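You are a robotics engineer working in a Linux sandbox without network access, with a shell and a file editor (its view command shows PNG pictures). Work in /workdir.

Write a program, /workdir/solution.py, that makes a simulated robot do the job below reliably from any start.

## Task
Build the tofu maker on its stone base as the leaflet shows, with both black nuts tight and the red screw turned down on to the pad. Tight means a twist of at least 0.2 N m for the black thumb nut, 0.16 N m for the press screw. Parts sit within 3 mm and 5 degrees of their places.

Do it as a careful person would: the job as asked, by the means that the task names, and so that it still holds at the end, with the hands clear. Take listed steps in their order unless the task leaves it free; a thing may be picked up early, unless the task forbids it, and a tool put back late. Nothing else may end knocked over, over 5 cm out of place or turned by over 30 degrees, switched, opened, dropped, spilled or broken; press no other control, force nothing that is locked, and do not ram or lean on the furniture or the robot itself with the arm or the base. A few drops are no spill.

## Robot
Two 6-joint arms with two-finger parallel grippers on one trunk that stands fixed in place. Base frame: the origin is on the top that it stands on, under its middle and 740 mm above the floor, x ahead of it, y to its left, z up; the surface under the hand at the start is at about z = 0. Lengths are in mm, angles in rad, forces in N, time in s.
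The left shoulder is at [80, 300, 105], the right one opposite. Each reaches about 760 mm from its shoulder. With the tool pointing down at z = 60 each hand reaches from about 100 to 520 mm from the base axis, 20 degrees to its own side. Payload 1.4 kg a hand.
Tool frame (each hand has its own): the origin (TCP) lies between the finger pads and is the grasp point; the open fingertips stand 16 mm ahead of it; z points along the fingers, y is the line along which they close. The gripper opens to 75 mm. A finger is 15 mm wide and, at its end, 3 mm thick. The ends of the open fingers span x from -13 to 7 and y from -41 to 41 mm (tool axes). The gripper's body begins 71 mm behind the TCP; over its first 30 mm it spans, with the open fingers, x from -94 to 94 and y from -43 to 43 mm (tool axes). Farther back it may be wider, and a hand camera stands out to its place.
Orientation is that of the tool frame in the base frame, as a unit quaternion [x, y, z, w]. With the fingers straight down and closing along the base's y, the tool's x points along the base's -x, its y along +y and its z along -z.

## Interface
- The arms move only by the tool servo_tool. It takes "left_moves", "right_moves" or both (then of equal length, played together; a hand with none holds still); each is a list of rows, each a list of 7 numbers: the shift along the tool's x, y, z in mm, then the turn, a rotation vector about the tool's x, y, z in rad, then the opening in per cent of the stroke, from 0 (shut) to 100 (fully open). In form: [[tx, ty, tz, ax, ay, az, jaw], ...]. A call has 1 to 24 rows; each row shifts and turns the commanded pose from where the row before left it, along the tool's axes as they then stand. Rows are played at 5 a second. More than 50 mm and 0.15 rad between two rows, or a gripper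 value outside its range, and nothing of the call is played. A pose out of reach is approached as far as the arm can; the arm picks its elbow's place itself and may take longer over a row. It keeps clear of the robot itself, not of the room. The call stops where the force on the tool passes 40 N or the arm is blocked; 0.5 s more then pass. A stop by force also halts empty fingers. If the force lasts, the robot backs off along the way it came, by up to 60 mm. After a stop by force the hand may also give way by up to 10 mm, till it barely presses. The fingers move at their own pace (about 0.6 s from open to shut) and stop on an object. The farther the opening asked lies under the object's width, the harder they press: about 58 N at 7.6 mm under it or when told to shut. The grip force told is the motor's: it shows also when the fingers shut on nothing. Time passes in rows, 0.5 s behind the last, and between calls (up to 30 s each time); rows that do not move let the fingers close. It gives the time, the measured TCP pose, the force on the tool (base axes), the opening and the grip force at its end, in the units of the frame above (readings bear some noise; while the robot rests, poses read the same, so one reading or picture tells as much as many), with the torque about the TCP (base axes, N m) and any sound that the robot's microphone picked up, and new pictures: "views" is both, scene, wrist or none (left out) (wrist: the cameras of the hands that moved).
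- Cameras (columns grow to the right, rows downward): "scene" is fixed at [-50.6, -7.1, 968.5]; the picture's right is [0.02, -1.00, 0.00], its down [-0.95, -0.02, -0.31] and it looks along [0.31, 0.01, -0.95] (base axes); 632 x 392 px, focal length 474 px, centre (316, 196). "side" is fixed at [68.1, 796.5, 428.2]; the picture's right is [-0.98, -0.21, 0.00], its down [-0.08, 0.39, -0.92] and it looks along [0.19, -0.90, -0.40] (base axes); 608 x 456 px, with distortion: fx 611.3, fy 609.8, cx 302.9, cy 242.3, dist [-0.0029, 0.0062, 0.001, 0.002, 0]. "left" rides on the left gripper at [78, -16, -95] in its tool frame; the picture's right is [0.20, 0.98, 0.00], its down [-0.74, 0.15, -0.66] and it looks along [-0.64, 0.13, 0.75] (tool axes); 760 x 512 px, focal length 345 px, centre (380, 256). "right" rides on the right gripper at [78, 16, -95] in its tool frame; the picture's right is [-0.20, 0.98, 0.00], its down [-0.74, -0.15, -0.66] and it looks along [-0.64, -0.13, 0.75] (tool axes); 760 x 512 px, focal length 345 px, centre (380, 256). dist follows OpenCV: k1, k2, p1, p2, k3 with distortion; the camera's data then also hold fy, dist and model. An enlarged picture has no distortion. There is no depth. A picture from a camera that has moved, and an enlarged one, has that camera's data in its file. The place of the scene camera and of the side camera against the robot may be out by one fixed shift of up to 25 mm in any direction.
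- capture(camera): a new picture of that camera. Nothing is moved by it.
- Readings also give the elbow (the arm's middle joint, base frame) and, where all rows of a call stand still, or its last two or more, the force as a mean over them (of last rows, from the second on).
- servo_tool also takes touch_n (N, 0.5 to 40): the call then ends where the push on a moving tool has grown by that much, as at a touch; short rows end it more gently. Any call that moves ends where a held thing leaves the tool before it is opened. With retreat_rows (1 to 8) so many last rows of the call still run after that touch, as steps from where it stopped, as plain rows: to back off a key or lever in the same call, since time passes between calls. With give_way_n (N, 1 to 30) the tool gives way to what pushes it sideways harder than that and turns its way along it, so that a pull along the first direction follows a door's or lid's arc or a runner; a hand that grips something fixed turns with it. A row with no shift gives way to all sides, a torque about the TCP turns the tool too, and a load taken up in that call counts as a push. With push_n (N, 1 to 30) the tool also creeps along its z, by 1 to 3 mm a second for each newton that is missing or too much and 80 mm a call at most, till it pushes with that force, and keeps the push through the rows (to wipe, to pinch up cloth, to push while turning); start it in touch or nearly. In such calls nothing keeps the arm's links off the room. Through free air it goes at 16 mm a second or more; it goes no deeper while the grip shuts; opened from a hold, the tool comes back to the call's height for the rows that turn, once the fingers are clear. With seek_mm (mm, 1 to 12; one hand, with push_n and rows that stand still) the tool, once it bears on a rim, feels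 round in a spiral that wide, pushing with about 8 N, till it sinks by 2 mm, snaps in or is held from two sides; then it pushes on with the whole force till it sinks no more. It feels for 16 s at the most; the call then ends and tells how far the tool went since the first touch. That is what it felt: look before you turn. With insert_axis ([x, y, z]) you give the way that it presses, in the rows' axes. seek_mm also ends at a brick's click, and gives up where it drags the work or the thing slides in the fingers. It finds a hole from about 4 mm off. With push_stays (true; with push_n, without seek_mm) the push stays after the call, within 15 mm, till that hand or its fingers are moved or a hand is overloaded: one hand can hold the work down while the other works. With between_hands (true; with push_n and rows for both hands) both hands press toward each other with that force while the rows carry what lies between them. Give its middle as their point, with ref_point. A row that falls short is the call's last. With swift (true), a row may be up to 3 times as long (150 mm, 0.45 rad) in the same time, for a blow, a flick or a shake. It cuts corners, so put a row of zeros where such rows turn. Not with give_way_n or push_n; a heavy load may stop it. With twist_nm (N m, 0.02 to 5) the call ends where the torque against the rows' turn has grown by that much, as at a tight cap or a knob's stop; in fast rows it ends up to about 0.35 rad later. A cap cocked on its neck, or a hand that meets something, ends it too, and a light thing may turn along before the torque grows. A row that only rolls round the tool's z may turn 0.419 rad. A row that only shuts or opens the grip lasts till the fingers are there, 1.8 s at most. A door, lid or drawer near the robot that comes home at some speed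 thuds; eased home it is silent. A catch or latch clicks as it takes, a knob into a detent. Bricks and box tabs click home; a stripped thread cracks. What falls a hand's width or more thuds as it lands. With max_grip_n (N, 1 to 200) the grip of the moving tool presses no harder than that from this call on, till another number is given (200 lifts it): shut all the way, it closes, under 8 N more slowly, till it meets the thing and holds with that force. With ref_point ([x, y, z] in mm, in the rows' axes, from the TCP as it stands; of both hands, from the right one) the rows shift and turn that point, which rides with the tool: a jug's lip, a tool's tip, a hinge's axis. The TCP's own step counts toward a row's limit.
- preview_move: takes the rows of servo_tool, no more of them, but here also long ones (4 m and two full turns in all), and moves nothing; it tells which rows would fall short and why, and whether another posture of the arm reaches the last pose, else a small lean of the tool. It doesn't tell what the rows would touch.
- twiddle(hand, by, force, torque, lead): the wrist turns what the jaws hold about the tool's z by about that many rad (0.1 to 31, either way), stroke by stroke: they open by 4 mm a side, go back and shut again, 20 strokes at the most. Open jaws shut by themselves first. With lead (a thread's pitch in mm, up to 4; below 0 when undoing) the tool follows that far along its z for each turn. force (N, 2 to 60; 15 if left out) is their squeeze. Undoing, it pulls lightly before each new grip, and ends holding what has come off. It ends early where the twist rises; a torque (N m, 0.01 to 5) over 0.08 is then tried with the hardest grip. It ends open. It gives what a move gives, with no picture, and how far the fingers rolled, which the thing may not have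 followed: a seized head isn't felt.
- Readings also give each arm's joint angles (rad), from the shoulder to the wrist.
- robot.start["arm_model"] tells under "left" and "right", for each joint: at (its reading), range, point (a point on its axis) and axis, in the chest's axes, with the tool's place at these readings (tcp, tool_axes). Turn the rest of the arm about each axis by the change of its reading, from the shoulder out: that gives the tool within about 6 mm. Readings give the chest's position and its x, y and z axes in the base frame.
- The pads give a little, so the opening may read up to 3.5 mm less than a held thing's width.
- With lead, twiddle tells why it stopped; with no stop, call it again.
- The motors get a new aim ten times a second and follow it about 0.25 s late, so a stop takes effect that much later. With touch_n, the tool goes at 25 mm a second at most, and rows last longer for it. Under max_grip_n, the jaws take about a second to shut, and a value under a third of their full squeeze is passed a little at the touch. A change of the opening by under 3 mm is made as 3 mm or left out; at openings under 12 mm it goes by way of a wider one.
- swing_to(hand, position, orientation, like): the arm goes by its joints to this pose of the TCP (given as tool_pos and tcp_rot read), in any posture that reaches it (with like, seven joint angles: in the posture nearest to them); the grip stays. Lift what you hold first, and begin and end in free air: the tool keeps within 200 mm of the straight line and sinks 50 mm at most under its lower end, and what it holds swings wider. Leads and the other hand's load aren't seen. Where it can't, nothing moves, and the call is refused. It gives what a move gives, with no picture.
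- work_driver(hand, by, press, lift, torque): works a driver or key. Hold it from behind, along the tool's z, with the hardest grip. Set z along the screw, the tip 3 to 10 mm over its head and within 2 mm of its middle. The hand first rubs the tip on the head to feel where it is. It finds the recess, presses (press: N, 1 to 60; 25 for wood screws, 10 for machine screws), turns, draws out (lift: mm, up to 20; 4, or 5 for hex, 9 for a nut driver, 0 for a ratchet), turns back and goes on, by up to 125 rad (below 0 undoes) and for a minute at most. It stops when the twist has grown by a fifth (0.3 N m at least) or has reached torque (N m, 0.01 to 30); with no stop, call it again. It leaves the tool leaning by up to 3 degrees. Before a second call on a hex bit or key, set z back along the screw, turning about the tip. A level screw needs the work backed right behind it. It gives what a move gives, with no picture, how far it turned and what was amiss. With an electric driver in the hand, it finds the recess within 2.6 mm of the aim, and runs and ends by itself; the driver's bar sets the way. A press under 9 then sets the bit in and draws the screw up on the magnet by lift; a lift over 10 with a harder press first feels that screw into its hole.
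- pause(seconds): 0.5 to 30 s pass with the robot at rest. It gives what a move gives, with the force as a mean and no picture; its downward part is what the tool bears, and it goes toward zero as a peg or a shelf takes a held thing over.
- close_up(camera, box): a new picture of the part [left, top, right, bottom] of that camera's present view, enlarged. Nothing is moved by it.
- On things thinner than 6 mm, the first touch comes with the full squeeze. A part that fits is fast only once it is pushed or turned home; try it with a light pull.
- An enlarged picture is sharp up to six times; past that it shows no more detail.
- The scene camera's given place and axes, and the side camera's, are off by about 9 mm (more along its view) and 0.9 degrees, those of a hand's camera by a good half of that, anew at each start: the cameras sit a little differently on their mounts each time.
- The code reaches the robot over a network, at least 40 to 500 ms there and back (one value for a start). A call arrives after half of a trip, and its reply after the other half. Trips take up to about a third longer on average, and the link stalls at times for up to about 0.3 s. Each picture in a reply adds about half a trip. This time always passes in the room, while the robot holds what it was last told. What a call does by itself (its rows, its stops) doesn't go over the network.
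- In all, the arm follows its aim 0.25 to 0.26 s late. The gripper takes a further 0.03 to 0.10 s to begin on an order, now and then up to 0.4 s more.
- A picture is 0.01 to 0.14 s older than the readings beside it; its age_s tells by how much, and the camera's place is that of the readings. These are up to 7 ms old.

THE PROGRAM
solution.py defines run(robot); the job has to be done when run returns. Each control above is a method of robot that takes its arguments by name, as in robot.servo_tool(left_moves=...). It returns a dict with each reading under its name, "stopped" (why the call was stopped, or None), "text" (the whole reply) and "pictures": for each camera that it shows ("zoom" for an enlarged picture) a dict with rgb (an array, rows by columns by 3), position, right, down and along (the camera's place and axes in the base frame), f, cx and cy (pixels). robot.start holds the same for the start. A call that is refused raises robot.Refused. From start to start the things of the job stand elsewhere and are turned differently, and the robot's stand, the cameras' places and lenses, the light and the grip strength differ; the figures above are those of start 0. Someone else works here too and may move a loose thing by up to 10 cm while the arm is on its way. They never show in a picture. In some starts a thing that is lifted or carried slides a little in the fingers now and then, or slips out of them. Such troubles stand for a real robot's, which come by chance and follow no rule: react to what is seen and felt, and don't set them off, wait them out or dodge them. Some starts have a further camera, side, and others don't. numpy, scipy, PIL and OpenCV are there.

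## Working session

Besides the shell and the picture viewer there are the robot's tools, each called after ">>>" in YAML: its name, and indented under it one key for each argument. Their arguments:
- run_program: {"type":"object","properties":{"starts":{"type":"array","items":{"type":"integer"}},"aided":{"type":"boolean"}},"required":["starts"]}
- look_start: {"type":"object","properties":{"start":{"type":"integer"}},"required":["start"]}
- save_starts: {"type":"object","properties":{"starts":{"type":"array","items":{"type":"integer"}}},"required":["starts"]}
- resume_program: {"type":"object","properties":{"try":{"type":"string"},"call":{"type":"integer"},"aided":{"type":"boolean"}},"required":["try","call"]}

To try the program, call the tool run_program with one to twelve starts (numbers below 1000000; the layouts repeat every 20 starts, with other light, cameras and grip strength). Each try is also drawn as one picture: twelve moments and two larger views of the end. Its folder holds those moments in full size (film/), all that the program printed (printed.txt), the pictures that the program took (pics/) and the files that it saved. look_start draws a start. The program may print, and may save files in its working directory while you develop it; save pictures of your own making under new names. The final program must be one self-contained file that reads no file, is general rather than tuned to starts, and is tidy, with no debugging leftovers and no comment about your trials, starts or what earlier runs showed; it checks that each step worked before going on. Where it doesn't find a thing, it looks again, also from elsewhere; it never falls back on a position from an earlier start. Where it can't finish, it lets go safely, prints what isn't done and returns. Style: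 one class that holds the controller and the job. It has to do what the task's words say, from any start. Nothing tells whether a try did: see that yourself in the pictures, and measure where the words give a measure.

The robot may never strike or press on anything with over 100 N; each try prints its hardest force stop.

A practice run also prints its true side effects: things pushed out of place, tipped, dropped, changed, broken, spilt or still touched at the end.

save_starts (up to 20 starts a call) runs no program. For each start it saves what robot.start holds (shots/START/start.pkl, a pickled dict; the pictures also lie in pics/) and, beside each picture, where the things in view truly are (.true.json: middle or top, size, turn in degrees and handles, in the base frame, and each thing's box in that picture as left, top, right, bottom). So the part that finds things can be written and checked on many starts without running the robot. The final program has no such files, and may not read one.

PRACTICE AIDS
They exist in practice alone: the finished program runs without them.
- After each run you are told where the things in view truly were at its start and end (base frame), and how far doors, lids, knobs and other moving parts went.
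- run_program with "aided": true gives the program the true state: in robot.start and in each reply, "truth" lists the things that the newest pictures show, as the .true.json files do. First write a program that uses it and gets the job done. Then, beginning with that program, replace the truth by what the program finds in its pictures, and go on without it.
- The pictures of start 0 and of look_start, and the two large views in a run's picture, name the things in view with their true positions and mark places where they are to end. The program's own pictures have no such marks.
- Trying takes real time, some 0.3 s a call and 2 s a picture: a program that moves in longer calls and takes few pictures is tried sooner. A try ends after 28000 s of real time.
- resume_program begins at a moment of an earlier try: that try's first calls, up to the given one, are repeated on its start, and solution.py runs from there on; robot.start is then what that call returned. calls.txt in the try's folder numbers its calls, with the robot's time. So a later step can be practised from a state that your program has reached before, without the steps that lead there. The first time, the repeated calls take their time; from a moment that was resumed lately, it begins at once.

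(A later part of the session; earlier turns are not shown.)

```bash
cd /workdir && cat src/g_core.py
```

```text
# ---------------------------------------------------------------- the controller and the job

EVERY_WAY = range(0, 360, 15)


def holding(width, height, entry, spins=(0, 180), leans=(0, 10, 20, 35), shifts=(0,),
            free_at=0, home=4, gape=14, stir=10):
    """How a part is held and set in: its width, the TCP's height in it, how high over its place it first meets
    something, the turns that it looks the same after, the hand's leans and shifts on it, how high over its place it is
    let go, under what height nothing can hold it up any more, how far the fingers open to let it go, and how widely it
    may be slid about on what holds it up."""
    grips = [(0.05 * abs(lean - leans[0]) + 0.02 * abs(shift - shifts[0]), hand_pose((shift, 0, height), 0, lean * DEG))
             for lean in leans for shift in shifts]
    return SimpleNamespace(width=width, entry=entry, grips=grips, free_at=free_at, home=home, gape=gape, stir=stir,
                           spins=[flat_pose(0, 0, 0, spin * DEG) for spin in spins])


HOLDS = {"plate": holding(60, 20, 9, leans=(0, -10, -18, 10, 30), shifts=(0, -12, -22)),
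         "long wall": holding(12, 53, 12, leans=(0, 10, 20, 35, -10, -20), shifts=(0, 20, -20), home=3),
         "short wall": holding(12, 58, 60, leans=(15, 22, 30), shifts=(0, -10), free_at=4, home=7.5, gape=6, stir=4),
         "board": holding(22, 32, 12, home=5),
         "pad": holding(28, 20, 8, EVERY_WAY, (0, 10, 20, 35, -10, -18)),
         "beam": holding(30, 20, 34, leans=(15, 22, 30, 37), shifts=(0, -30, 30, -60)),
         "nut": holding(25.5, 22, 14, EVERY_WAY, (30, 22, 40), (-5,), free_at=7, home=11),
         "screw": holding(39, 66, 34, range(0, 360, 60), (35, 28, 21, 43, 51), (-3,), free_at=9.5, home=14)}

# A fallen screw may also be taken across two lobes, far enough out for the fingers' heels to clear the table.
HOLDS["screw"].grips += [(15, flat_pose(0, 0, 0, 30 * DEG) @ hand_pose((-8, 0, 66), 0, lean * DEG))
                         for lean in (25, 35, 43, 51, 54)]

# How a part that has fallen may be pinched: the width, the axis that the fingers close along, and the points between
# their tips. Then the sides (of SIDES) that it may be set down on, first the one from which it is set in.
PINCHES = {"plate": [(60, Y, [(x, 0, 6) for x in (0, 14, 28, 42, 53)]), (12, Z, [(0, 20, 6), (0, -20, 6), (44, 0, 6)])],
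           "long wall": [(12, Y, [(x, 0, z) for x in (0, 35, 76) for z in (10, 50)]),
                         (60, Z, [(0, 0, 30), (38, 0, 30), (77, 0, 30)]), (17.5, X, [(76.25, 0, 44), (76.25, 0, 51)])],
           "short wall": [(12, Y, [(x, 0, z) for x in (0, 52) for z in (10, 50)]),
                          (60, Z, [(0, 0, 30), (52, 0, 30)]), (61, X, [(0, 0, 12), (0, 0, 21)]),
                          (16.5, X, [(51.75, 0, 12), (51.75, 0, 21)])],
           "board": [(22, Y, [(0, 0, 24), (35, 0, 24), (64, 0, 22)]), (59, Y, [(0, 0, 6), (40, 0, 6)]),
                     (32, Z, [(35, 0, 16)]), (20, Z, [(64, 0, 22)])],
           "pad": [(28, Y, [(0, 0, 8), (0, 0, 11)]), (16, Z, [(0, 0, 8)])],
           "beam": [(30, Y, [(0, 0, 10), (40, 0, 10), (80, 0, 10)]), (20, Z, [(20, 0, 10), (70, 0, 10)])],
           "nut": [(25.5, Y, [(0, 0, 10.5)]), (16, Z, [(0, 0, 8)])],
           "screw": [(43.7, X, [(0, 0, 61)]), (39, Y, [(0, 0, 61)]), (9.4, X, [(0, 0, 38)])]}
RESTS = {"plate": [0], "long wall": [0, 1, 2, 5], "short wall": [0, 1, 2, 3, 5], "board": [0], "pad": [0, 3],
         "beam": [0], "nut": [0, 3], "screw": [1]}
PINCH_GAPE, PINCH_SLANT, FREE_ENTRY = 9.0, 35.0, 3.0

# The hand cannot make a quarter turn close to the table, so the low parts are let go tipped (deg) and sink to rest.
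TIPS = {"pad": (0, -16, 16), "nut": (0, -16, 16)}


def hand_parts(tool, opening):
    """The fingers and the palm, as (shape, pose) pairs."""
    return [(FINGERS[side], tool @ pose(Y * side * opening / 2)) for side in (1, -1)] + [(PALM, tool)]


def rests_of(kind, tip=0):
    """The poses in which a part may be left on the table, or those tipped by some degrees about its y."""
    sides = [SIDES[k] @ turn(Y * tip * DEG) for k in RESTS[kind]]
    return [pose(-Z * (SHAPES[kind].skin @ side[2]).min(), side) for side in sides]


@cache
def pinches_of(kind):
    """The tool's poses in a part's frame that pinch it from any side, with their widths and how unsure they are."""
    shape, found = SHAPES[kind], []
    for width, axis, points in PINCHES[kind]:
        across = np.c_[np.roll(axis, -1), axis, np.roll(axis, 1)]
        for point, angle, flip, depth in itertools.product(points, range(0, 360, 4), (0, np.pi), (-3, 0, 3, 7, 12)):
            grip = pose(point, across @ turn(Y * angle * DEG) @ turn(Z * flip)) @ pose(Z * (depth - 16))
            unsure = 12 / (depth + 5) + np.linalg.norm(point - shape.ball[0]) / 30 + 20 / width
            found.append((grip, width, unsure))
    return SimpleNamespace(**dict(zip(("grips", "widths", "unsure"), map(np.array, zip(*found)))))


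@cache
def slides_on(kind, k):
    """Tells whether the open fingers get to one of a part's pinches without touching it."""
    grip, opening = pinches_of(kind).grips[k], pinches_of(kind).widths[k] + PINCH_GAPE
    return all(distance_between(SHAPES[kind], np.eye(4), shape, place, 3) > 1.5
               for back in (0, 15, PINCH_SLANT) for shape, place in hand_parts(grip @ pose(-Z * back), opening))


def awkwardness(tools, widths):
    """How far from upright and how near to the table the hand is at many poses; infinite where that will not do."""
    up, height = tools[..., 2, :3], tools[..., 2, 3]
    tips = height + 16 * up[..., 2] - 7 * np.abs(up[..., 0]) - (widths / 2 + 7) * np.abs(up[..., 1])
    body = height + (up @ HAND_CORNERS.T).min(-1)
    cost = 3 * (1 + up[..., 2]) + 10 * np.abs(up[..., 1]) + 2 / np.maximum(tips, 1) + 30 / np.maximum(body, 1)
    return np.where((tips > 1) & (body > 6) & (np.abs(up[..., 1]) < 0.5) & (up[..., 2] < -0.3), cost, np.inf)


# A thread's pitch, the squeeze (N) that runs it down, and the twist (N m) that it is tightened to.
THREADS = {"nut": SimpleNamespace(pitch=1.25, squeeze=25, tight=0.35),
           "screw": SimpleNamespace(pitch=3.0, squeeze=12, tight=0.32)}

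KIT = ["base", "beam", "board", "plate"] + 2 * ["long wall"] + 2 * ["short wall"] + ["screw", "pad"] + 2 * ["nut"]

# Where parts are looked for, where the base is, and the spots that the hands look at when one is not found.
WORKSPACE, SURROUNDINGS = ((60, -380), (560, 430)), ((60, -500), (800, 550))
LOOKOUTS = [(300, 320), (340, 140), (190, 140), (200, -40), (400, -60), (300, -250), (450, 130), (190, -180)]
PARKS = {hand: hand_pose((290, side * 370, 225), side * 10 * DEG, 22 * DEG)
         for hand, side in (("left", 1), ("right", -1))}
MAST = new_frame(np.eye(4), None, hull_shape(box_corners((-55, -55, 0), (55, 55, 100)),
                                             box_corners((-80, -30, 0), (30, 30, 400))))

# The share of a thing's edges that a picture must show: to go on believing in it, and to take it as found.
SEEN, FOUND = 0.42, 0.56

# The least number of edge pieces in view that tell how a part sits in the fingers.
GLIMPSE = 14

# How unsure a level thing's pose is when just fitted, and how far a thing may creep from one picture to the next.
LEVEL = spread(3, 3, 0.2, 0.3, 0.3, 2)
ON_TABLE = spread(0.15, 0.15, 0.02, 0.02, 0.02, 0.08)
IN_HAND = spread(0.4, 0.1, 0.4, 0.15, 0.6, 0.15)


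class Trouble(Exception):
    """A step cannot be finished."""


class TofuBuilder:
    def __init__(self, robot):
        self.robot = robot
        self.mishaps = (Trouble, robot.Refused)
        self.cov = np.zeros((0, 0))
        self.draws = np.random.default_rng(0)
        self.dead_ends = 0
        self.things = []
        self.lost = []
        self.holders = []
        self.fences = []
        self.first_scene, self.first_known = None, []
        self.arms = [new_arm(robot.start, hand) for hand in ("left", "right")]
        self.left, self.right = self.arms
        for arm in self.arms:
            self.enrol(arm, np.diag(ERROR_SIGMA ** 2))
        self.scene = new_frame(camera_pose(robot.start["pictures"]["scene"]))
        self.scene_size = robot.start["pictures"]["scene"]["rgb"].shape[:2]
        self.enrol(self.scene, spread(11, 11, 15, 0.7, 0.7, 0.7))
        self.note(robot.start)

    # ------------------------------------------------------------ what is believed
    # One Kalman filter holds the arms' errors, the scene camera's pose and the poses of all things.

    def enrol(self, owner, cov):
        owner.block = slice(len(self.cov), len(self.cov) + len(cov))
        self.cov = block_diag(self.cov, cov)

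    def loosen(self, owner, cov):
        self.cov[owner.block, owner.block] += cov

    def add_thing(self, kind, place, cov):
        thing = new_frame(place, None, SHAPES[kind], 0.5)
        vars(thing).update(kind=kind, placed=False, share=0.0, misses=0, fall=None, checked=False,
                           hold=None, levels=[0.0], seats=[])
        self.enrol(thing, cov)
        self.things.append(thing)
        return thing

    def named(self, kind, placed=None):
        return [thing for thing in self.things if thing.kind == kind and placed in (None, thing.placed)]

    def relocate(self, thing, place, cov, parent=None):
        """Starts a thing's estimate afresh."""
        thing.local, thing.parent = place, parent
        self.cov[thing.block, :] = self.cov[:, thing.block] = 0
        self.loosen(thing, cov)

    def tie(self, thing, place, play):
        """Starts a thing's estimate afresh at a place on the base, which holds it there within some play."""
        base = self.named("base")[0]
        effect = carrier(inverse(base.local) @ place)
        thing.local = place
        self.cov[thing.block, :] = effect @ self.cov[base.block, :]
        self.cov[:, thing.block] = self.cov[:, base.block] @ effect.T
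        self.loosen(thing, play)

    def note(self, reply):
        """Takes in the readings of a reply."""
        for arm in self.arms:
            read = read_joints(reply, arm.hand)
            angles = solve_joints(arm.linkage, read_pose(reply, arm.hand), read)
            angles = read if angles is None else angles
            change = angles - arm.angles
            arm.angles, arm.way = angles, np.clip(arm.way + change / (0.12 * DEG), -1, 1)
            kept = np.ones(len(arm.error))
            kept[PLAY] = np.exp(-np.abs(change) / (2 * DEG) - 0.15 * (np.abs(change).max() > 1e-5))
            self.cov[arm.block, :] *= kept[:, None]
            self.cov[:, arm.block] *= kept
            self.loosen(arm, np.diag((1 - kept ** 2) * ERROR_SIGMA ** 2 + np.abs(change).max() * ERROR_DRIFT ** 2))
            set_error(arm, arm.error * kept)
            arm.opening = reply[arm.hand + "_opening"]
            arm.force, arm.torque = (np.array(reply[arm.hand + key]) for key in ("_wrist_force", "_ft_torque"))
            for finger, side in zip(arm.fingers, (1, -1)):
                finger.local = pose(Y * side * arm.opening / 2)

    def view_of(self, picture, camera):
        return new_view(picture, camera, [part for arm in self.arms for part in arm.fingers + [arm.palm]])

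    def effect_on(self, frames):
        """How the frames' poses change with the filter's state."""
        effect = np.zeros((6 * len(frames), len(self.cov)))
        for i, frame in enumerate(frames):
            arm = next((arm for arm in self.arms if arm.tool is frame), None)
            effect[6 * i:6 * i + 6, (arm or frame).block] = error_effect(arm) if arm else np.eye(6)
        return effect

    def match(self, views, bodies, eye, start, search=0.0, widest=10):
        """The best fit of bodies to views from a start, and from up to search sigmas off. Changes nothing."""
        frames, blockers = [eye] + bodies, self.things
        homes = [frame.local for frame in frames]
        effect = self.effect_on(frames)
        prior = effect @ self.cov @ effect.T + 1e-10 * np.eye(len(effect))
        best = None
        others = likely_steps(views[0], bodies, blockers, frames, prior * search ** 2, self.draws) if search else []
        for start in [start] + others:
            for frame, home, step in zip(frames, homes, np.resize(start, (len(frames), 6))):
                frame.local = nudged(home, step)
            cov = fit(views, bodies, blockers, frames, prior, 4 if start.any() else widest, homes)
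            shares, amounts = np.array([support(look_for(views, [body], blockers, 3)) for body in bodies]).T
            moved = np.concatenate([between(home, frame.local) for home, frame in zip(homes, frames)])
            merit = np.sqrt(amounts) @ np.maximum(shares - 0.3, 0) - 0.02 * moved @ np.linalg.solve(prior, moved)
            if best is None or merit > best.merit:
                best = SimpleNamespace(merit=merit, shares=shares, amounts=amounts, moved=moved, cov=cov,
                                       prior=prior, effect=effect)
        for frame, home in zip(frames, homes):
            frame.local = home
        return best

    def observe(self, views, widest=10):
        """Fits the things to one camera's views and updates the belief; gives the things that are where expected."""
        eye = views[0].frame.parent or views[0].frame
        lying = [thing for thing in self.things if thing.parent is None and thing.fall is None]
        bodies = [thing for thing in lying if sum(outline(view, thing, self.things).weight.sum() for view in views) > 4]
        for thing in lying:
            thing.share = 0.0
            self.loosen(thing, ON_TABLE)
        if not bodies:
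            return []
        found = self.match(views, bodies, eye, np.zeros(6), 0, widest)
        unsure = np.sqrt(np.diag(found.prior)[3:6]).max() > 1 * DEG
        if unsure or np.average(found.shares, weights=found.amounts + 1e-6) < 0.55:
            found = self.match(views, bodies, eye, found.moved, 1.2 if unsure else 2.5)
        if eye is not self.scene and found.shares.max() > FOUND:
            for body, share in zip(bodies, found.shares):
                body.misses = 0 if share > SEEN else body.misses + (share < 0.25)
        while True:
            for body, share in zip(bodies, found.shares):
                body.share = share
            if found.shares.min() >= SEEN:
                break
            keep = found.shares >= min(SEEN, found.shares.min() + 0.15)
            bodies = [body for body, kept in zip(bodies, keep) if kept]
            if not bodies:
                return []
            found = self.match(views, bodies, eye, found.moved.reshape(-1, 6)[np.r_[True, keep]])
        gain = np.linalg.solve(found.prior, found.effect @ self.cov).T
        self.cov += gain @ (found.cov - found.prior) @ gain.T
        self.cov = (self.cov + self.cov.T) / 2
        self.correct(gain @ found.moved)
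        return bodies

    def trial_fit(self, views, thing, start, prior, widest=10):
        """How well a thing alone fits views from a start, and where. Changes nothing."""
        home, thing.local = thing.local, start
        blockers = [body for body in self.things if body is not thing] + [thing]
        cov = fit(views, [thing], blockers, [thing], prior, widest)
        share, amount = support(look_for(views, [thing], blockers, 3))
        place, thing.local = thing.local, home
        return SimpleNamespace(share=share, amount=amount, place=place, cov=cov)

    def track(self, arm):
        """Fits what a hand holds to its newest picture, unless that hides it; searches farther where it has slid."""
        thing = arm.held
        if outline(arm.view, thing, self.things).weight.sum() < GLIMPSE:
            return
        best = self.trial_fit([arm.view], thing, thing.local, thing.slack + carried(IN_HAND, thing.local))
        if best.share < thing.usual - 0.07:
            prior = carried(spread(3, 0.5, 3, 1, 4, 1), thing.local)
            slides = [pose((x, 0, z), turn(Y * tip * DEG))
                      for x in (-7, 0, 7) for z in (-6, 0, 6, 12) for tip in (-10, 0, 10)]
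            slid = max((self.trial_fit([arm.view], thing, slide @ thing.local, prior) for slide in slides),
                       key=lambda trial: trial.share * (trial.amount > FOUND * GLIMPSE))
            best = slid if slid.share > max(best.share + 0.04, FOUND) else best
        if best.share >= SEEN and best.amount > SEEN * GLIMPSE:
            thing.local, thing.slack = best.place, best.cov
        thing.share = best.share
        thing.usual += 0.5 * (max(thing.share, 0.6) - thing.usual)

    def correct(self, step):
        for frame in self.things + [self.scene]:
            frame.local = nudged(frame.local, step[frame.block])
        for arm in self.arms:
            set_error(arm, arm.error + step[arm.block])

    def calibrate(self, arm):
        """Finds how the hand camera sits on its mount, from the open fingers in its first picture."""
        views = [new_view(self.robot.start["pictures"][arm.hand], arm.camera)]
        mount, prior = arm.camera.local, spread(4, 4, 8, 0.35, 0.35, 0.35)
        trials = []
        for shift in [np.zeros(3)] + [way * axis for axis in np.diag([5.0, 5, 10]) for way in (1, -1)]:
            arm.camera.local = nudged(mount, np.r_[shift, 0, 0, 0])
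            fit(views, arm.fingers, [], [arm.camera], prior, 12, [mount])
            trials.append((support(look_for(views, arm.fingers, [], 3))[0], arm.camera.local))
        share, arm.camera.local = max(trials, key=lambda trial: trial[0])
        if share < SEEN:
            raise Trouble("the %s camera does not show the fingers" % arm.hand)

    # ------------------------------------------------------------ moving

    def play(self, arm, aims, rest=0, look=False, **options):
        """Sends joint aims as rows, then rest rows that stand still; tells whether the twist stopped the call."""
        poses = [arm.command]
        for aim in aims:
            goal = arm.command if aim is None else forward(arm.linkage, aim)[0]
            poses += straight(poses[-1], goal, 45.0, 0.145)
        poses += poses[-1:] * rest
        rows = [[*map(float, between(a, b)), float(100 * arm.jaw / STROKE)] for a, b in zip(poses, poses[1:])]
        for first in range(0, len(rows), 24):
            last = min(first + 24, len(rows))
            views = {"views": "wrist"} if look and last == len(rows) else {}
            reply = self.robot.servo_tool(**{arm.hand + "_moves": rows[first:last]}, **views, **options)
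            arm.command = poses[last]
            self.note(reply)
            stopped = reply["stopped"] or ("out of reach" if "approached as far as" in reply["text"] else None)
            if stopped:
                arm.command = read_pose(reply, arm.hand)
                if "the measured one" not in reply["text"]:
                    arm.command = nearest_on(poses[first:last + 1], arm.command)
            if arm.held and ("left the tool" in reply["text"] or arm.opening < arm.held.hold.width - 6):
                self.forget(self.release(arm, 0))
                raise Trouble("the %s slipped out of the %s hand" % (self.lost[-1].kind, arm.hand))
            if stopped and "twist_nm" in options and "torque" in stopped:
                return True
            if stopped:
                raise Trouble("the %s arm was stopped: %s" % (arm.hand, stopped))
        if look:
            arm.view = self.view_of(reply["pictures"][arm.hand], arm.camera)
            if arm.held:
                self.track(arm)
            self.observe([arm.view])
        return False

    def release(self, arm, fall):
        """Notes that what a hand held is free, and may have fallen that far; gives the thing."""
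        thing, arm.held = arm.held, None
        self.relocate(thing, world(thing), spread(3, 3, 3, 3, 3, 3))
        thing.fall = fall
        return thing

    def follow(self, arm, path, pace=30.0, look=False, free=True):
        """Moves along a path of joint readings. In free air, learns how far the joints rest from their aims."""
        start = arm.angles
        aims = aims_for(arm, paced(arm, path, pace))
        self.play(arm, aims, rest=1 if look else 0, look=look)
        if free:
            learn_lag(arm, start, aims[-1], path[-1] - path[-2])

    def glide(self, arm, goal, pace=20.0, **options):
        """Moves the tool straight to a true pose."""
        path = path_through(arm, straight(arm.tool.local, goal), arm.angles)
        if path is None:
            raise Trouble("a pose is out of the %s arm's reach" % arm.hand)
        self.follow(arm, path, pace, **options)

    def look(self, arm):
        self.play(arm, [], rest=1, look=True)

    def set_jaw(self, arm, opening, rest=1, **options):
        arm.jaw = opening
        self.play(arm, [], rest=1 + rest, **options)

    # ------------------------------------------------------------ keeping clear

    def clearance(self, arm, angles, opening, skip=None, load=None, limit=30.0, floor=-99.0):
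        """How near hand, wrist and load come to anything, the arm's own foot and a floor included, up to the limit."""
        T = true_pose(arm, angles)
        parts = hand_parts(T, opening) + [(arm.lens.shape, T)] + ([(load.shape, T @ load.local)] if load else [])
        joints = apply(arm.foot, forward(arm.linkage, angles)[1])
        limbs = np.vstack([np.linspace(joints[2], joints[3], 7), joints[4:]])
        skins = [apply(place, shape.skin) for shape, place in parts]
        skin, foot = np.vstack(skins), joints[0] * (1, 1, 0)
        to_table = min(np.vstack(skins[2:])[:, 2].min(), skin[:, 2].min() - floor)
        to_robot = min(np.hypot(*skins[2].T[:2]).min() - 78, distance_to_line(skin, foot, foot + Z * joints[1, 2]) - 70,
                       distance_to_line(skin, *joints[1:3]) - 57)
        limit = min(limit, to_table, to_robot)
        for body in self.things + self.holders + self.fences + [MAST]:
            if body.parent is None and body is not skip:
                limit = distance_to(body.shape, apply(inverse(body.local), limbs), limit + 45) - 45
                for shape, place in parts:
                    limit = distance_between(body.shape, body.local, shape, place, limit)
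        return limit

    def lifted(self, arm, place, height, near):
        """The readings with the tool straight above a pose, leaning outward no more than it has to."""
        outward = unit((place[:3, 3] - arm.linkage.point[0]) * (1, 1, 0))
        for margin in (min(3 * DEG, joint_room(arm, near) - 0.3 * DEG), 0.0):
            for lean in np.arange(0, 60, 4) * DEG:
                goal = pose((*place[:2, 3], height), turn(cross(outward, Z) * lean) @ place[:3, :3])
                angles = angles_for(arm, goal, near, margin)
                if angles is not None:
                    return angles
        return None

    def rise(self, arm, angles, height):
        """The path straight up from a posture, or None."""
        place, path = true_pose(arm, angles), [angles]
        for level in np.arange(height, place[2, 3] + 5, -20.0)[::-1]:
            path.append(self.lifted(arm, place, level, path[-1]))
            if path[-1] is None:
                return None
        return path

    def lift(self, arm, by, look=False):
        path = self.rise(arm, arm.angles, arm.tool.local[2, 3] + by)
        if path is None:
            raise Trouble("the %s hand cannot rise" % arm.hand)
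        self.follow(arm, np.array(path), 10, look)

    def floor(self):
        """The height that a hand keeps above on its way: that of the tallest thing whose place may be unknown."""
        known = any(np.trace(self.cov[base.block, base.block][:2, :2]) < 8 ** 2 for base in self.named("base"))
        return 70.0 if known else POST_TOP + 8

    def route(self, arm, goal, opening):
        """The three legs of a clear way to the goal readings: up, across and down, as low as can be; or None."""
        ends = [true_pose(arm, angles)[2, 3] for angles in (arm.angles, goal)]
        best = (-np.inf, None)
        for height in [0, *np.arange(max(ends), 340, 25.0), *np.arange(max(ends) - 25, min(ends), -25.0)]:
            up, down = self.rise(arm, arm.angles, height), self.rise(arm, goal, height)
            if up and down:
                count = int(np.abs(down[-1] - up[-1]).max() / (2.5 * DEG)) + 2
                across = list(np.linspace(up[-1], down[-1], count))
                least = 18.0
                for angles in across[::-1]:
                    least = self.clearance(arm, angles, opening, None, arm.held, least, self.floor())
                    if least < best[0] + 1:
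                        break
                if least >= best[0] + 1:
                    best = (least, (up, across, down[::-1]))
                if least >= 17:
                    break
        return best[1] if best[0] >= 3 else None

    def back_out(self, arm):
        """Takes a cramped hand a short step to where it and its joints have more room; tells whether there was one."""
        def room(angles):
            return min(self.clearance(arm, angles, arm.opening, None, arm.held, 60), 4 * joint_room(arm, angles) / DEG)

        here, most = arm.tool.local, np.array([12, 12, 12, 0.06, 0.06, 0.06])
        steps = self.draws.uniform(-most * (1, 1, 0, 1, 1, 1), most, (80, 6))
        postures = [angles_for(arm, pose(here[:3, 3] + step[:3], turn(step[3:]) @ here[:3, :3]), arm.angles, -np.inf)
                    for step in steps]
        best, before = max((angles for angles in postures if angles is not None), key=room), room(arm.angles)
        log("BACK OUT", before, room(best))
        if room(best) > before + 2:
            self.follow(arm, np.array([arm.angles, best]), 10)
        return room(arm.angles) > before + 1

    def go(self, arm, goal, jaw=None, look=False):
        """Goes to a true pose by a clear way, setting the fingers once it has risen."""
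        angles, jaw = angles_for(arm, goal), arm.jaw if jaw is None else jaw
        if angles is None:
            raise Trouble("a pose is out of the %s arm's reach" % arm.hand)
        legs = self.route(arm, angles, max(arm.opening, jaw))
        while legs is None and (self.back_out if goal is PARKS[arm.hand] else self.park)(arm):
            legs = self.route(arm, angles, max(arm.opening, jaw))
        if legs is None:
            raise Trouble("the %s arm finds no clear way" % arm.hand)
        for leg, last in zip(legs, (False, len(legs[2]) < 2, True)):
            if len(leg) > 1:
                self.follow(arm, np.array([arm.angles] + leg[1:]), 25.0 if arm.held else 35.0, look and last)
            arm.jaw = jaw

    def park(self, arm):
        """Takes a hand out of the way; tells whether it had to move."""
        away = np.linalg.norm(PARKS[arm.hand][:3, 3] - arm.tool.local[:3, 3]) > 40
        if away:
            self.go(arm, PARKS[arm.hand])
        return away

    def travel(self, arm, goal, jaw=None):
        """Parks the other hand, goes to a true pose and looks."""
        self.park(self.right if arm is self.left else self.left)
        self.go(arm, goal, jaw, look=True)
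```

```bash
cd /workdir && cat src/h_find.py
```

```text
    # ------------------------------------------------------------ finding and checking

    def missing(self):
        kinds = list(KIT)
        for thing in self.things:
            kinds.remove(thing.kind)
        return kinds

    def forget(self, thing):
        self.things = [other for other in self.things if other is not thing]
        self.lost.append(thing)

    def scene_view(self):
        """The scene camera's whole view, put together from four enlarged pictures."""
        high, wide = (size // 2 for size in self.scene_size)
        tiles = [[self.robot.close_up(camera="scene", box=[x, y, x + wide, y + high])["pictures"]["zoom"]
                  for x in (0, wide)] for y in (0, high)]
        whole = np.vstack([np.hstack([tile["rgb"] for tile in row]) for row in tiles])
        return self.view_of(dict(tiles[0][0], rgb=whole), self.scene)

    def buried(self, shape, place):
        """The share of a shape that would lie within the known things."""
        inside = [(apply(inverse(world(thing)) @ place, shape.inner) @ planes[:, :3].T + planes[:, 3]).max(1) < -0.7
                  for thing in self.things for planes in thing.shape.solids]
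        return np.any(inside, axis=0).mean()

    def overlaps(self, kind, place):
        """Tells whether a part at a place would stand in or on a known thing."""
        shape, sunk = SHAPES[kind], shifted(place, -Z * 3)
        return self.buried(shape, place) > 0.1 or any(distance_between(other.shape, other.local, shape, sunk, 0) < -1.5
                                                      for other in self.things if other.parent is None)

    def best_guess(self, view, table, kind, guesses):
        """The guess that fits a view best as a part of a kind, if any is good enough."""
        body, best = new_frame(None, None, SHAPES[kind], 0.5), (0, None)
        for guess in itertools.islice((guess for guess in guesses if not self.overlaps(kind, guess)), 7):
            trial = self.trial_fit([view], body, guess, spread(3, 3, 2, 0.5, 0.5, 3), 6)
            colour, bare = top_colour(view, table, trial.place, kind)
            merit = trial.share + 0.3 * colour + 0.2 * bare
            log("   guess", kind, trial.place[:3, 3], "%.2f %.0f %.2f %.2f" % (trial.share, trial.amount, colour, bare))
            if trial.share > 0.48 and trial.amount > 5 and colour > 0.45 and merit > max(best[0], 0.8):
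                best = (merit, best[1]) if self.overlaps(kind, trial.place) else (merit, trial.place)
        return best[1]

    def discover(self, view):
        """Looks in a view for the parts that are missing, and takes those found into the belief."""
        table, count = table_tint(view), len(self.things)
        for kind in dict.fromkeys(self.missing()) if table is not None else []:
            foot, unsure, tilt = (7, 4, 1.2) if kind in HOLDERS else (0, 0.1, 0.05)
            guesses = top_guesses(view, table, kind, foot, *(SURROUNDINGS if kind == "base" else WORKSPACE))
            while kind in self.missing():
                place = self.best_guess(view, table, kind, guesses)
                if place is None:
                    break
                self.add_thing(kind, levelled(place, foot), spread(30, 30, unsure, tilt, tilt, 6))
        if len(self.things) > count:
            self.observe([view], 3)
            self.things = self.things[:count] + [thing for thing in self.things[count:] if thing.share >= SEEN]

    def viewpoints(self, arm, place, earlier):
        """Poses from which a hand's camera sees a place from aslant, each with a cost. That is higher from afar, along
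        the place's axes, and from the side of an earlier view."""
        target = place[:3, 3]
        out, used = target - arm.linkage.point[0], [unit(world(view.frame)[:3, 3] - target) for view in earlier]
        veers = np.arange(-75, 76, 15) * DEG
        for veer, lean, side, up in itertools.product(veers, (12, 22, 32), (0, -0.5, 0.5), (0.25, 0.1, 0.4)):
            tool = hand_pose((0, 0, 0), np.arctan2(out[1], out[0]) + veer, lean * DEG)
            camera = tool @ arm.camera.local
            back = camera[:3, :3] @ -unit((side, -up, 1))
            square = abs(wrap(yaw_of(tool) - yaw_of(place) - 45 * DEG, 90 * DEG))
            cost = (abs(veer) + 1.5 * square + lean / 200 + 2 * abs(side) + 0.2 * abs(up - 0.25)
                    + sum(5 * max(0.9 - np.linalg.norm(back - way), 0) for way in used))
            for distance in range(200, 401, 20):
                goal = shifted(tool, target + back * distance - camera[:3, 3])
                if goal[2, 3] > self.floor() + 25:
                    yield cost + distance / 60 + 3 * ((arm is self.left) != (target[1] > -100)), arm, goal

    def view_from_aslant(self, place, earlier=()):
        """Looks at a place, if it can be with the hand on its side of the table; gives the view."""
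        options = [option for arm in self.arms for option in self.viewpoints(arm, place, earlier)]
        for _, arm, goal in sorted(options, key=lambda option: option[0]):
            angles = angles_for(arm, goal, None, 5 * DEG)
            if angles is not None and self.clearance(arm, angles, STROKE, None, None, 18, self.floor()) >= 18:
                self.travel(arm, goal, 45)
                return arm.view
        raise Trouble("no hand can get a view of a place")

    def reaches(self, seat):
        """Tells whether the left hand could hold a nut on a seat."""
        place = self.facing(self.left, seat, 0, 0)
        return any(angles_for(self.left, place @ grip) is not None for _, grip in HOLDS["nut"].grips)

    def search(self):
        """Looks from more and more places till all parts are found."""
        for arm in self.arms:
            self.park(arm)
        self.first_scene = self.scene_view()
        self.discover(self.first_scene)
        self.first_scene = frozen(self.first_scene)
        for spot in self.draws.permutation(LOOKOUTS):
            if self.named("base") and not all(self.reaches(self.nut_place(end)) for end in (1, -1)):
                raise Trouble("the base stands beyond the hands' reach")
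            if not self.missing():
                break
            view = self.view_from_aslant(flat_pose(*spot, 20, self.draws.uniform(0, np.pi / 2)))
            self.discover(self.scene_view())
            self.discover(view)
        if self.missing():
            raise Trouble("not found: " + ", ".join(self.missing()))

    def refit(self, views, thing, fall):
        """The best fit of a thing in views, anywhere near its last place or up to so far under it."""
        top = thing.local
        starts = [shifted(top, -Z * depth) for depth in np.linspace(0, fall, int(abs(fall) / 5) + 1)]
        trials = [self.trial_fit(views, thing, start, spread(2, 2, 2, 1.5, 1.5, 2), 6) for start in starts]
        if max(trial.share for trial in trials) < 0.68:
            for start in starts[::-2]:
                thing.local = start
                wide = spread(8, 8, 3, 4, 3, 6)
                for step in likely_steps(views[-1], [thing], self.things, [thing], wide, self.draws, 3):
                    trials.append(self.trial_fit(views, thing, nudged(start, step), spread(3, 3, 3, 3, 3, 3), 5))
        thing.local = top
        best = max(trials, key=lambda trial: np.sqrt(trial.amount) * (trial.share - 0.35))
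        log("INSPECT", thing.kind, "%.2f %.0f" % (best.share, best.amount), d6(gap(top, best.place)), [round(float(t.share), 2) for t in trials])
        return best

    def settled(self, views, thing, free):
        """A fit as good as the free one with the thing level at a height that it may rest at, or None."""
        for start in (levelled(free.place, height) for height in thing.levels):
            miss = gap(start, free.place)
            if abs(miss[2]) < 4.5 and np.linalg.norm(miss[3:]) < 6 * DEG:
                trial = self.trial_fit(views, thing, start, LEVEL, 6)
                log("  level", "%.2f" % trial.share, d6(miss))
                if trial.share > free.share - 0.04:
                    return trial
        return None

    def inspect(self, thing):
        """Looks at a thing that was let go, fell or was not seen, and fits it afresh; gives the view that shows it.
        Forgets the thing if it is not there."""
        thing.fall = thing.fall or 0
        fall, views = min(thing.fall, thing.local[2, 3]), []
        while len(views) < 3:
            view = self.view_from_aslant(shifted(thing.local @ pose(thing.shape.ball[0] * 0.7), -Z * fall / 2), views)
            views.append(frozen(view))
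            free = self.refit(views, thing, fall)
            level = self.settled(views, thing, free)
            best = level or free
            if best.share > (FOUND - 0.04 if len(views) > 1 else FOUND + 0.06 if level else 1):
                thing.placed = thing.placed and self.sits(best.place, thing.kind, thing.local, 4)
                self.relocate(thing, best.place, LEVEL if level else spread(2, 2, 1, 1, 1, 2))
                thing.fall, thing.misses, thing.checked = None, 0, True
                self.observe([view], 3)
                return view
        if thing.placed and support(look_for(views, [thing], self.things, 3))[0] > 0.3:
            thing.fall, thing.misses = None, 0
        else:
            self.forget(thing)
        return None

    def known(self):
        return [(thing.kind, world(thing)) for thing in self.things]

    def marked(self, view, kind):
        """A view kept as it is now, with its evidence for a part of a kind."""
        view = frozen(view)
        view.evidence = colour_evidence(view, kind, self.known())
        return view

    def scene_evidence(self, kind, changes_only):
        """The scene camera's view with its evidence for a part of a kind, maybe only where the scene has changed."""
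        for arm in self.arms:
            self.park(arm)
        scene = self.marked(self.scene_view(), kind)
        if changes_only:
            once = covered(scene, [(SHAPES[kind], place) for other, place in self.first_known if other == kind])
            stale = unchanged(scene, self.first_scene) & ~once
            taken = covered(scene, [(thing.shape, thing.local) for thing in self.things])
            scene.evidence[stale] = np.where(taken, 0, -0.5)[stale]
        scene.evidence[covered(scene, [(limbs_of(arm), np.eye(4)) for arm in self.arms])] = 0
        return scene

    def hunt(self, views, sharp, thing, region, hints):
        """Fits of a part, however it lies, to the colours in views and to the edges in the sharp ones; the best first.
        Where it has stood, where it was to go and what lay under it are tried as well as the hints."""
        def tried(start):
            trial = self.trial_fit(sharp, thing, start, spread(3, 3, 3, 6, 6, 6), 8)
            trial.colour = colour_score(views, thing.shape, trial.place[None])[0]
            trial.buried = self.buried(thing.shape, trial.place)
            trial.merit = np.sqrt(trial.amount * max(trial.colour + 0.1, 0)) * max(trial.share - 0.3, 0.02)
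            trial.merit *= np.exp(-5 * trial.buried)
            log("   hunt", trial.place[:3, 3], trial.place[:3, 2], "%.2f %.0f %.2f %.2f" % (trial.share, trial.amount, trial.colour, trial.buried))
            return trial

        starts = likely_poses(views, thing.shape, region, self.draws, 12 if thing.shape.ball[1] > 30 else 24)
        starts += hints + thing.seats + [levelled(thing.local, height) for height in set(thing.levels)]
        trials = sorted(map(tried, starts), key=lambda trial: -trial.merit)
        trials += [tried(flipped(thing.shape, trial.place)) for trial in trials[:3]]
        return sorted(trials, key=lambda trial: -trial.merit)

    def follow_lead(self, scene, thing, lead):
        """Looks from three sides for a lost part that may lie at a pose or near it; gives its fit, or None."""
        views, hints, best = [], [lead], None
        for reach in (130, 40, 30):
            spot = apply(hints[0], thing.shape.ball[0])
            try:
                views.append(self.marked(self.view_from_aslant(pose(spot), views), thing.kind))
            except Trouble:
                break
            if len(views) == 2 and np.hypot(*(spot - thing.local[:3, 3])[:2]) < 100:
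                hints.append(self.refit(views, thing, thing.local[2, 3]).place)
            region = spot[:2] + np.array([[-1], [1]]) * (thing.shape.ball[1] + reach)
            best, *others = self.hunt([scene] + views, views, thing, region, hints)
            log("LEAD", len(views), best.place[:3, 3], best.place[:3, 2], "%.2f %.0f %.2f" % (best.share, best.amount, best.colour))
            if best.colour < (0.2 if best.share < 0.35 else 0.05 if best.share < 0.65 else -0.05):
                return None
            hints = [trial.place for trial in [best] + others[:3]]
        if len(views) < 2 or best.share < FOUND - 0.04 or best.amount < 0.4 * thing.shape.ball[1] or best.buried > 0.25:
            return None
        if thing.kind in ("plate", "beam") and best.place[2, 2] < 0:
            best.place = flipped(thing.shape, best.place)
        return self.settled(views, thing, best) or best

    def leads(self, scene, thing):
        """Poses to look at for a lost part: where the scene camera shows its like, where it was last, then all over."""
        table, middle = table_tint(scene), thing.shape.ball[0]
        guesses = [] if table is None else top_guesses(scene, table, thing.kind, 0, *WORKSPACE)
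        upright, leads = self.best_guess(scene, table, thing.kind, guesses), []
        for trial in self.hunt([scene], [scene], thing, WORKSPACE, [] if upright is None else [upright]):
            if trial.colour > 0.05 and all(np.linalg.norm(apply(trial.place - lead, middle)) > 60 for lead in leads):
                leads.append(trial.place)
        spots = [thing.local[:2, 3], *sorted(LOOKOUTS, key=lambda spot: np.linalg.norm(spot - thing.local[:2, 3]))]
        return leads[:3] + [flat_pose(*spot, 10) for spot in spots]

    def recover(self, thing):
        """Finds a part that fell or was moved: first where the scene has changed, then anywhere."""
        for changes_only in (True, False):
            scene = self.scene_evidence(thing.kind, changes_only)
            for lead in self.leads(scene, thing)[:None if changes_only else 3]:
                best = self.follow_lead(scene, thing, lead)
                if best:
                    self.relocate(thing, best.place, spread(2, 2, 1, 1, 1, 2))
                    thing.fall, thing.misses, thing.checked, thing.placed = None, 0, True, False
                    self.lost = [other for other in self.lost if other is not thing]
                    self.things.append(thing)
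                    return
        raise Trouble("the %s is not found" % thing.kind)

    def confirm(self, thing, share):
        """Makes sure that the newest picture shows a thing where it is believed to be."""
        if thing.share < share:
            thing.fall = 0
            raise Trouble("the %s is not seen where it was" % thing.kind)

    def mark_surroundings(self):
        """Notes what raised parts stand in, and fences off the table beyond the kit, where other things stand."""
        for thing in self.things:
            place = levelled(thing.local, 0)
            known = any(np.linalg.norm(holder.local[:3, 3] - place[:3, 3]) < 15 for holder in self.holders)
            if thing.kind in HOLDERS and 3 < thing.local[2, 3] < 16 and thing.local[2, 2] > 0.99 and not known:
                self.holders.append(new_frame(place, None, HOLDERS[thing.kind]))
        first, now = (np.vstack([apply(place, SHAPES[kind].skin) for kind, place in known]).max(0)
                      for known in (self.first_known, self.known()))
        far, side, _ = np.maximum(first, now - (10, 25, 0))
        front = [(far + x, y, z) for x, z in ((22, 0), (300, 0), (170, 265), (300, 265)) for y in (-400, 700)]
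        flank = box_corners((120, side + 40, 0), (far, side + 200, 75))
        self.fences = [new_frame(np.eye(4), None, hull_shape(front, flank))]

    def doubtful(self):
        """The things that were let go, and those that the pictures keep missing unless later parts hold them."""
        latest = [kind for kind, _ in self.steps() if self.named(kind, True)][-1:]
        return [thing for thing in self.things
                if thing.fall is not None or thing.misses >= 3 and (thing.kind in latest or not thing.placed)]

    def take_stock(self):
        """Frees the hands, and makes sure of every part whose place is in doubt, or comes into doubt on the way."""
        for arm in self.arms:
            if arm.held:
                self.put_back(arm)
        for _ in range(2):
            for thing in self.doubtful():
                self.inspect(thing)
            while self.lost:
                self.recover(self.lost[0])
        self.mark_surroundings()

    def survey(self):
        """Finds the kit, and learns from it how far off each arm's readings are."""
        self.search()
        self.view_from_aslant(self.on_base(0, 0, 50))
        walls = self.named("long wall") + self.named("short wall")
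        middle = np.mean([wall.local[:3, 3] for wall in walls], axis=0) + Z * 30
        self.view_from_aslant(pose(middle, walls[0].local[:3, :3]))
        self.first_known = self.known()
```

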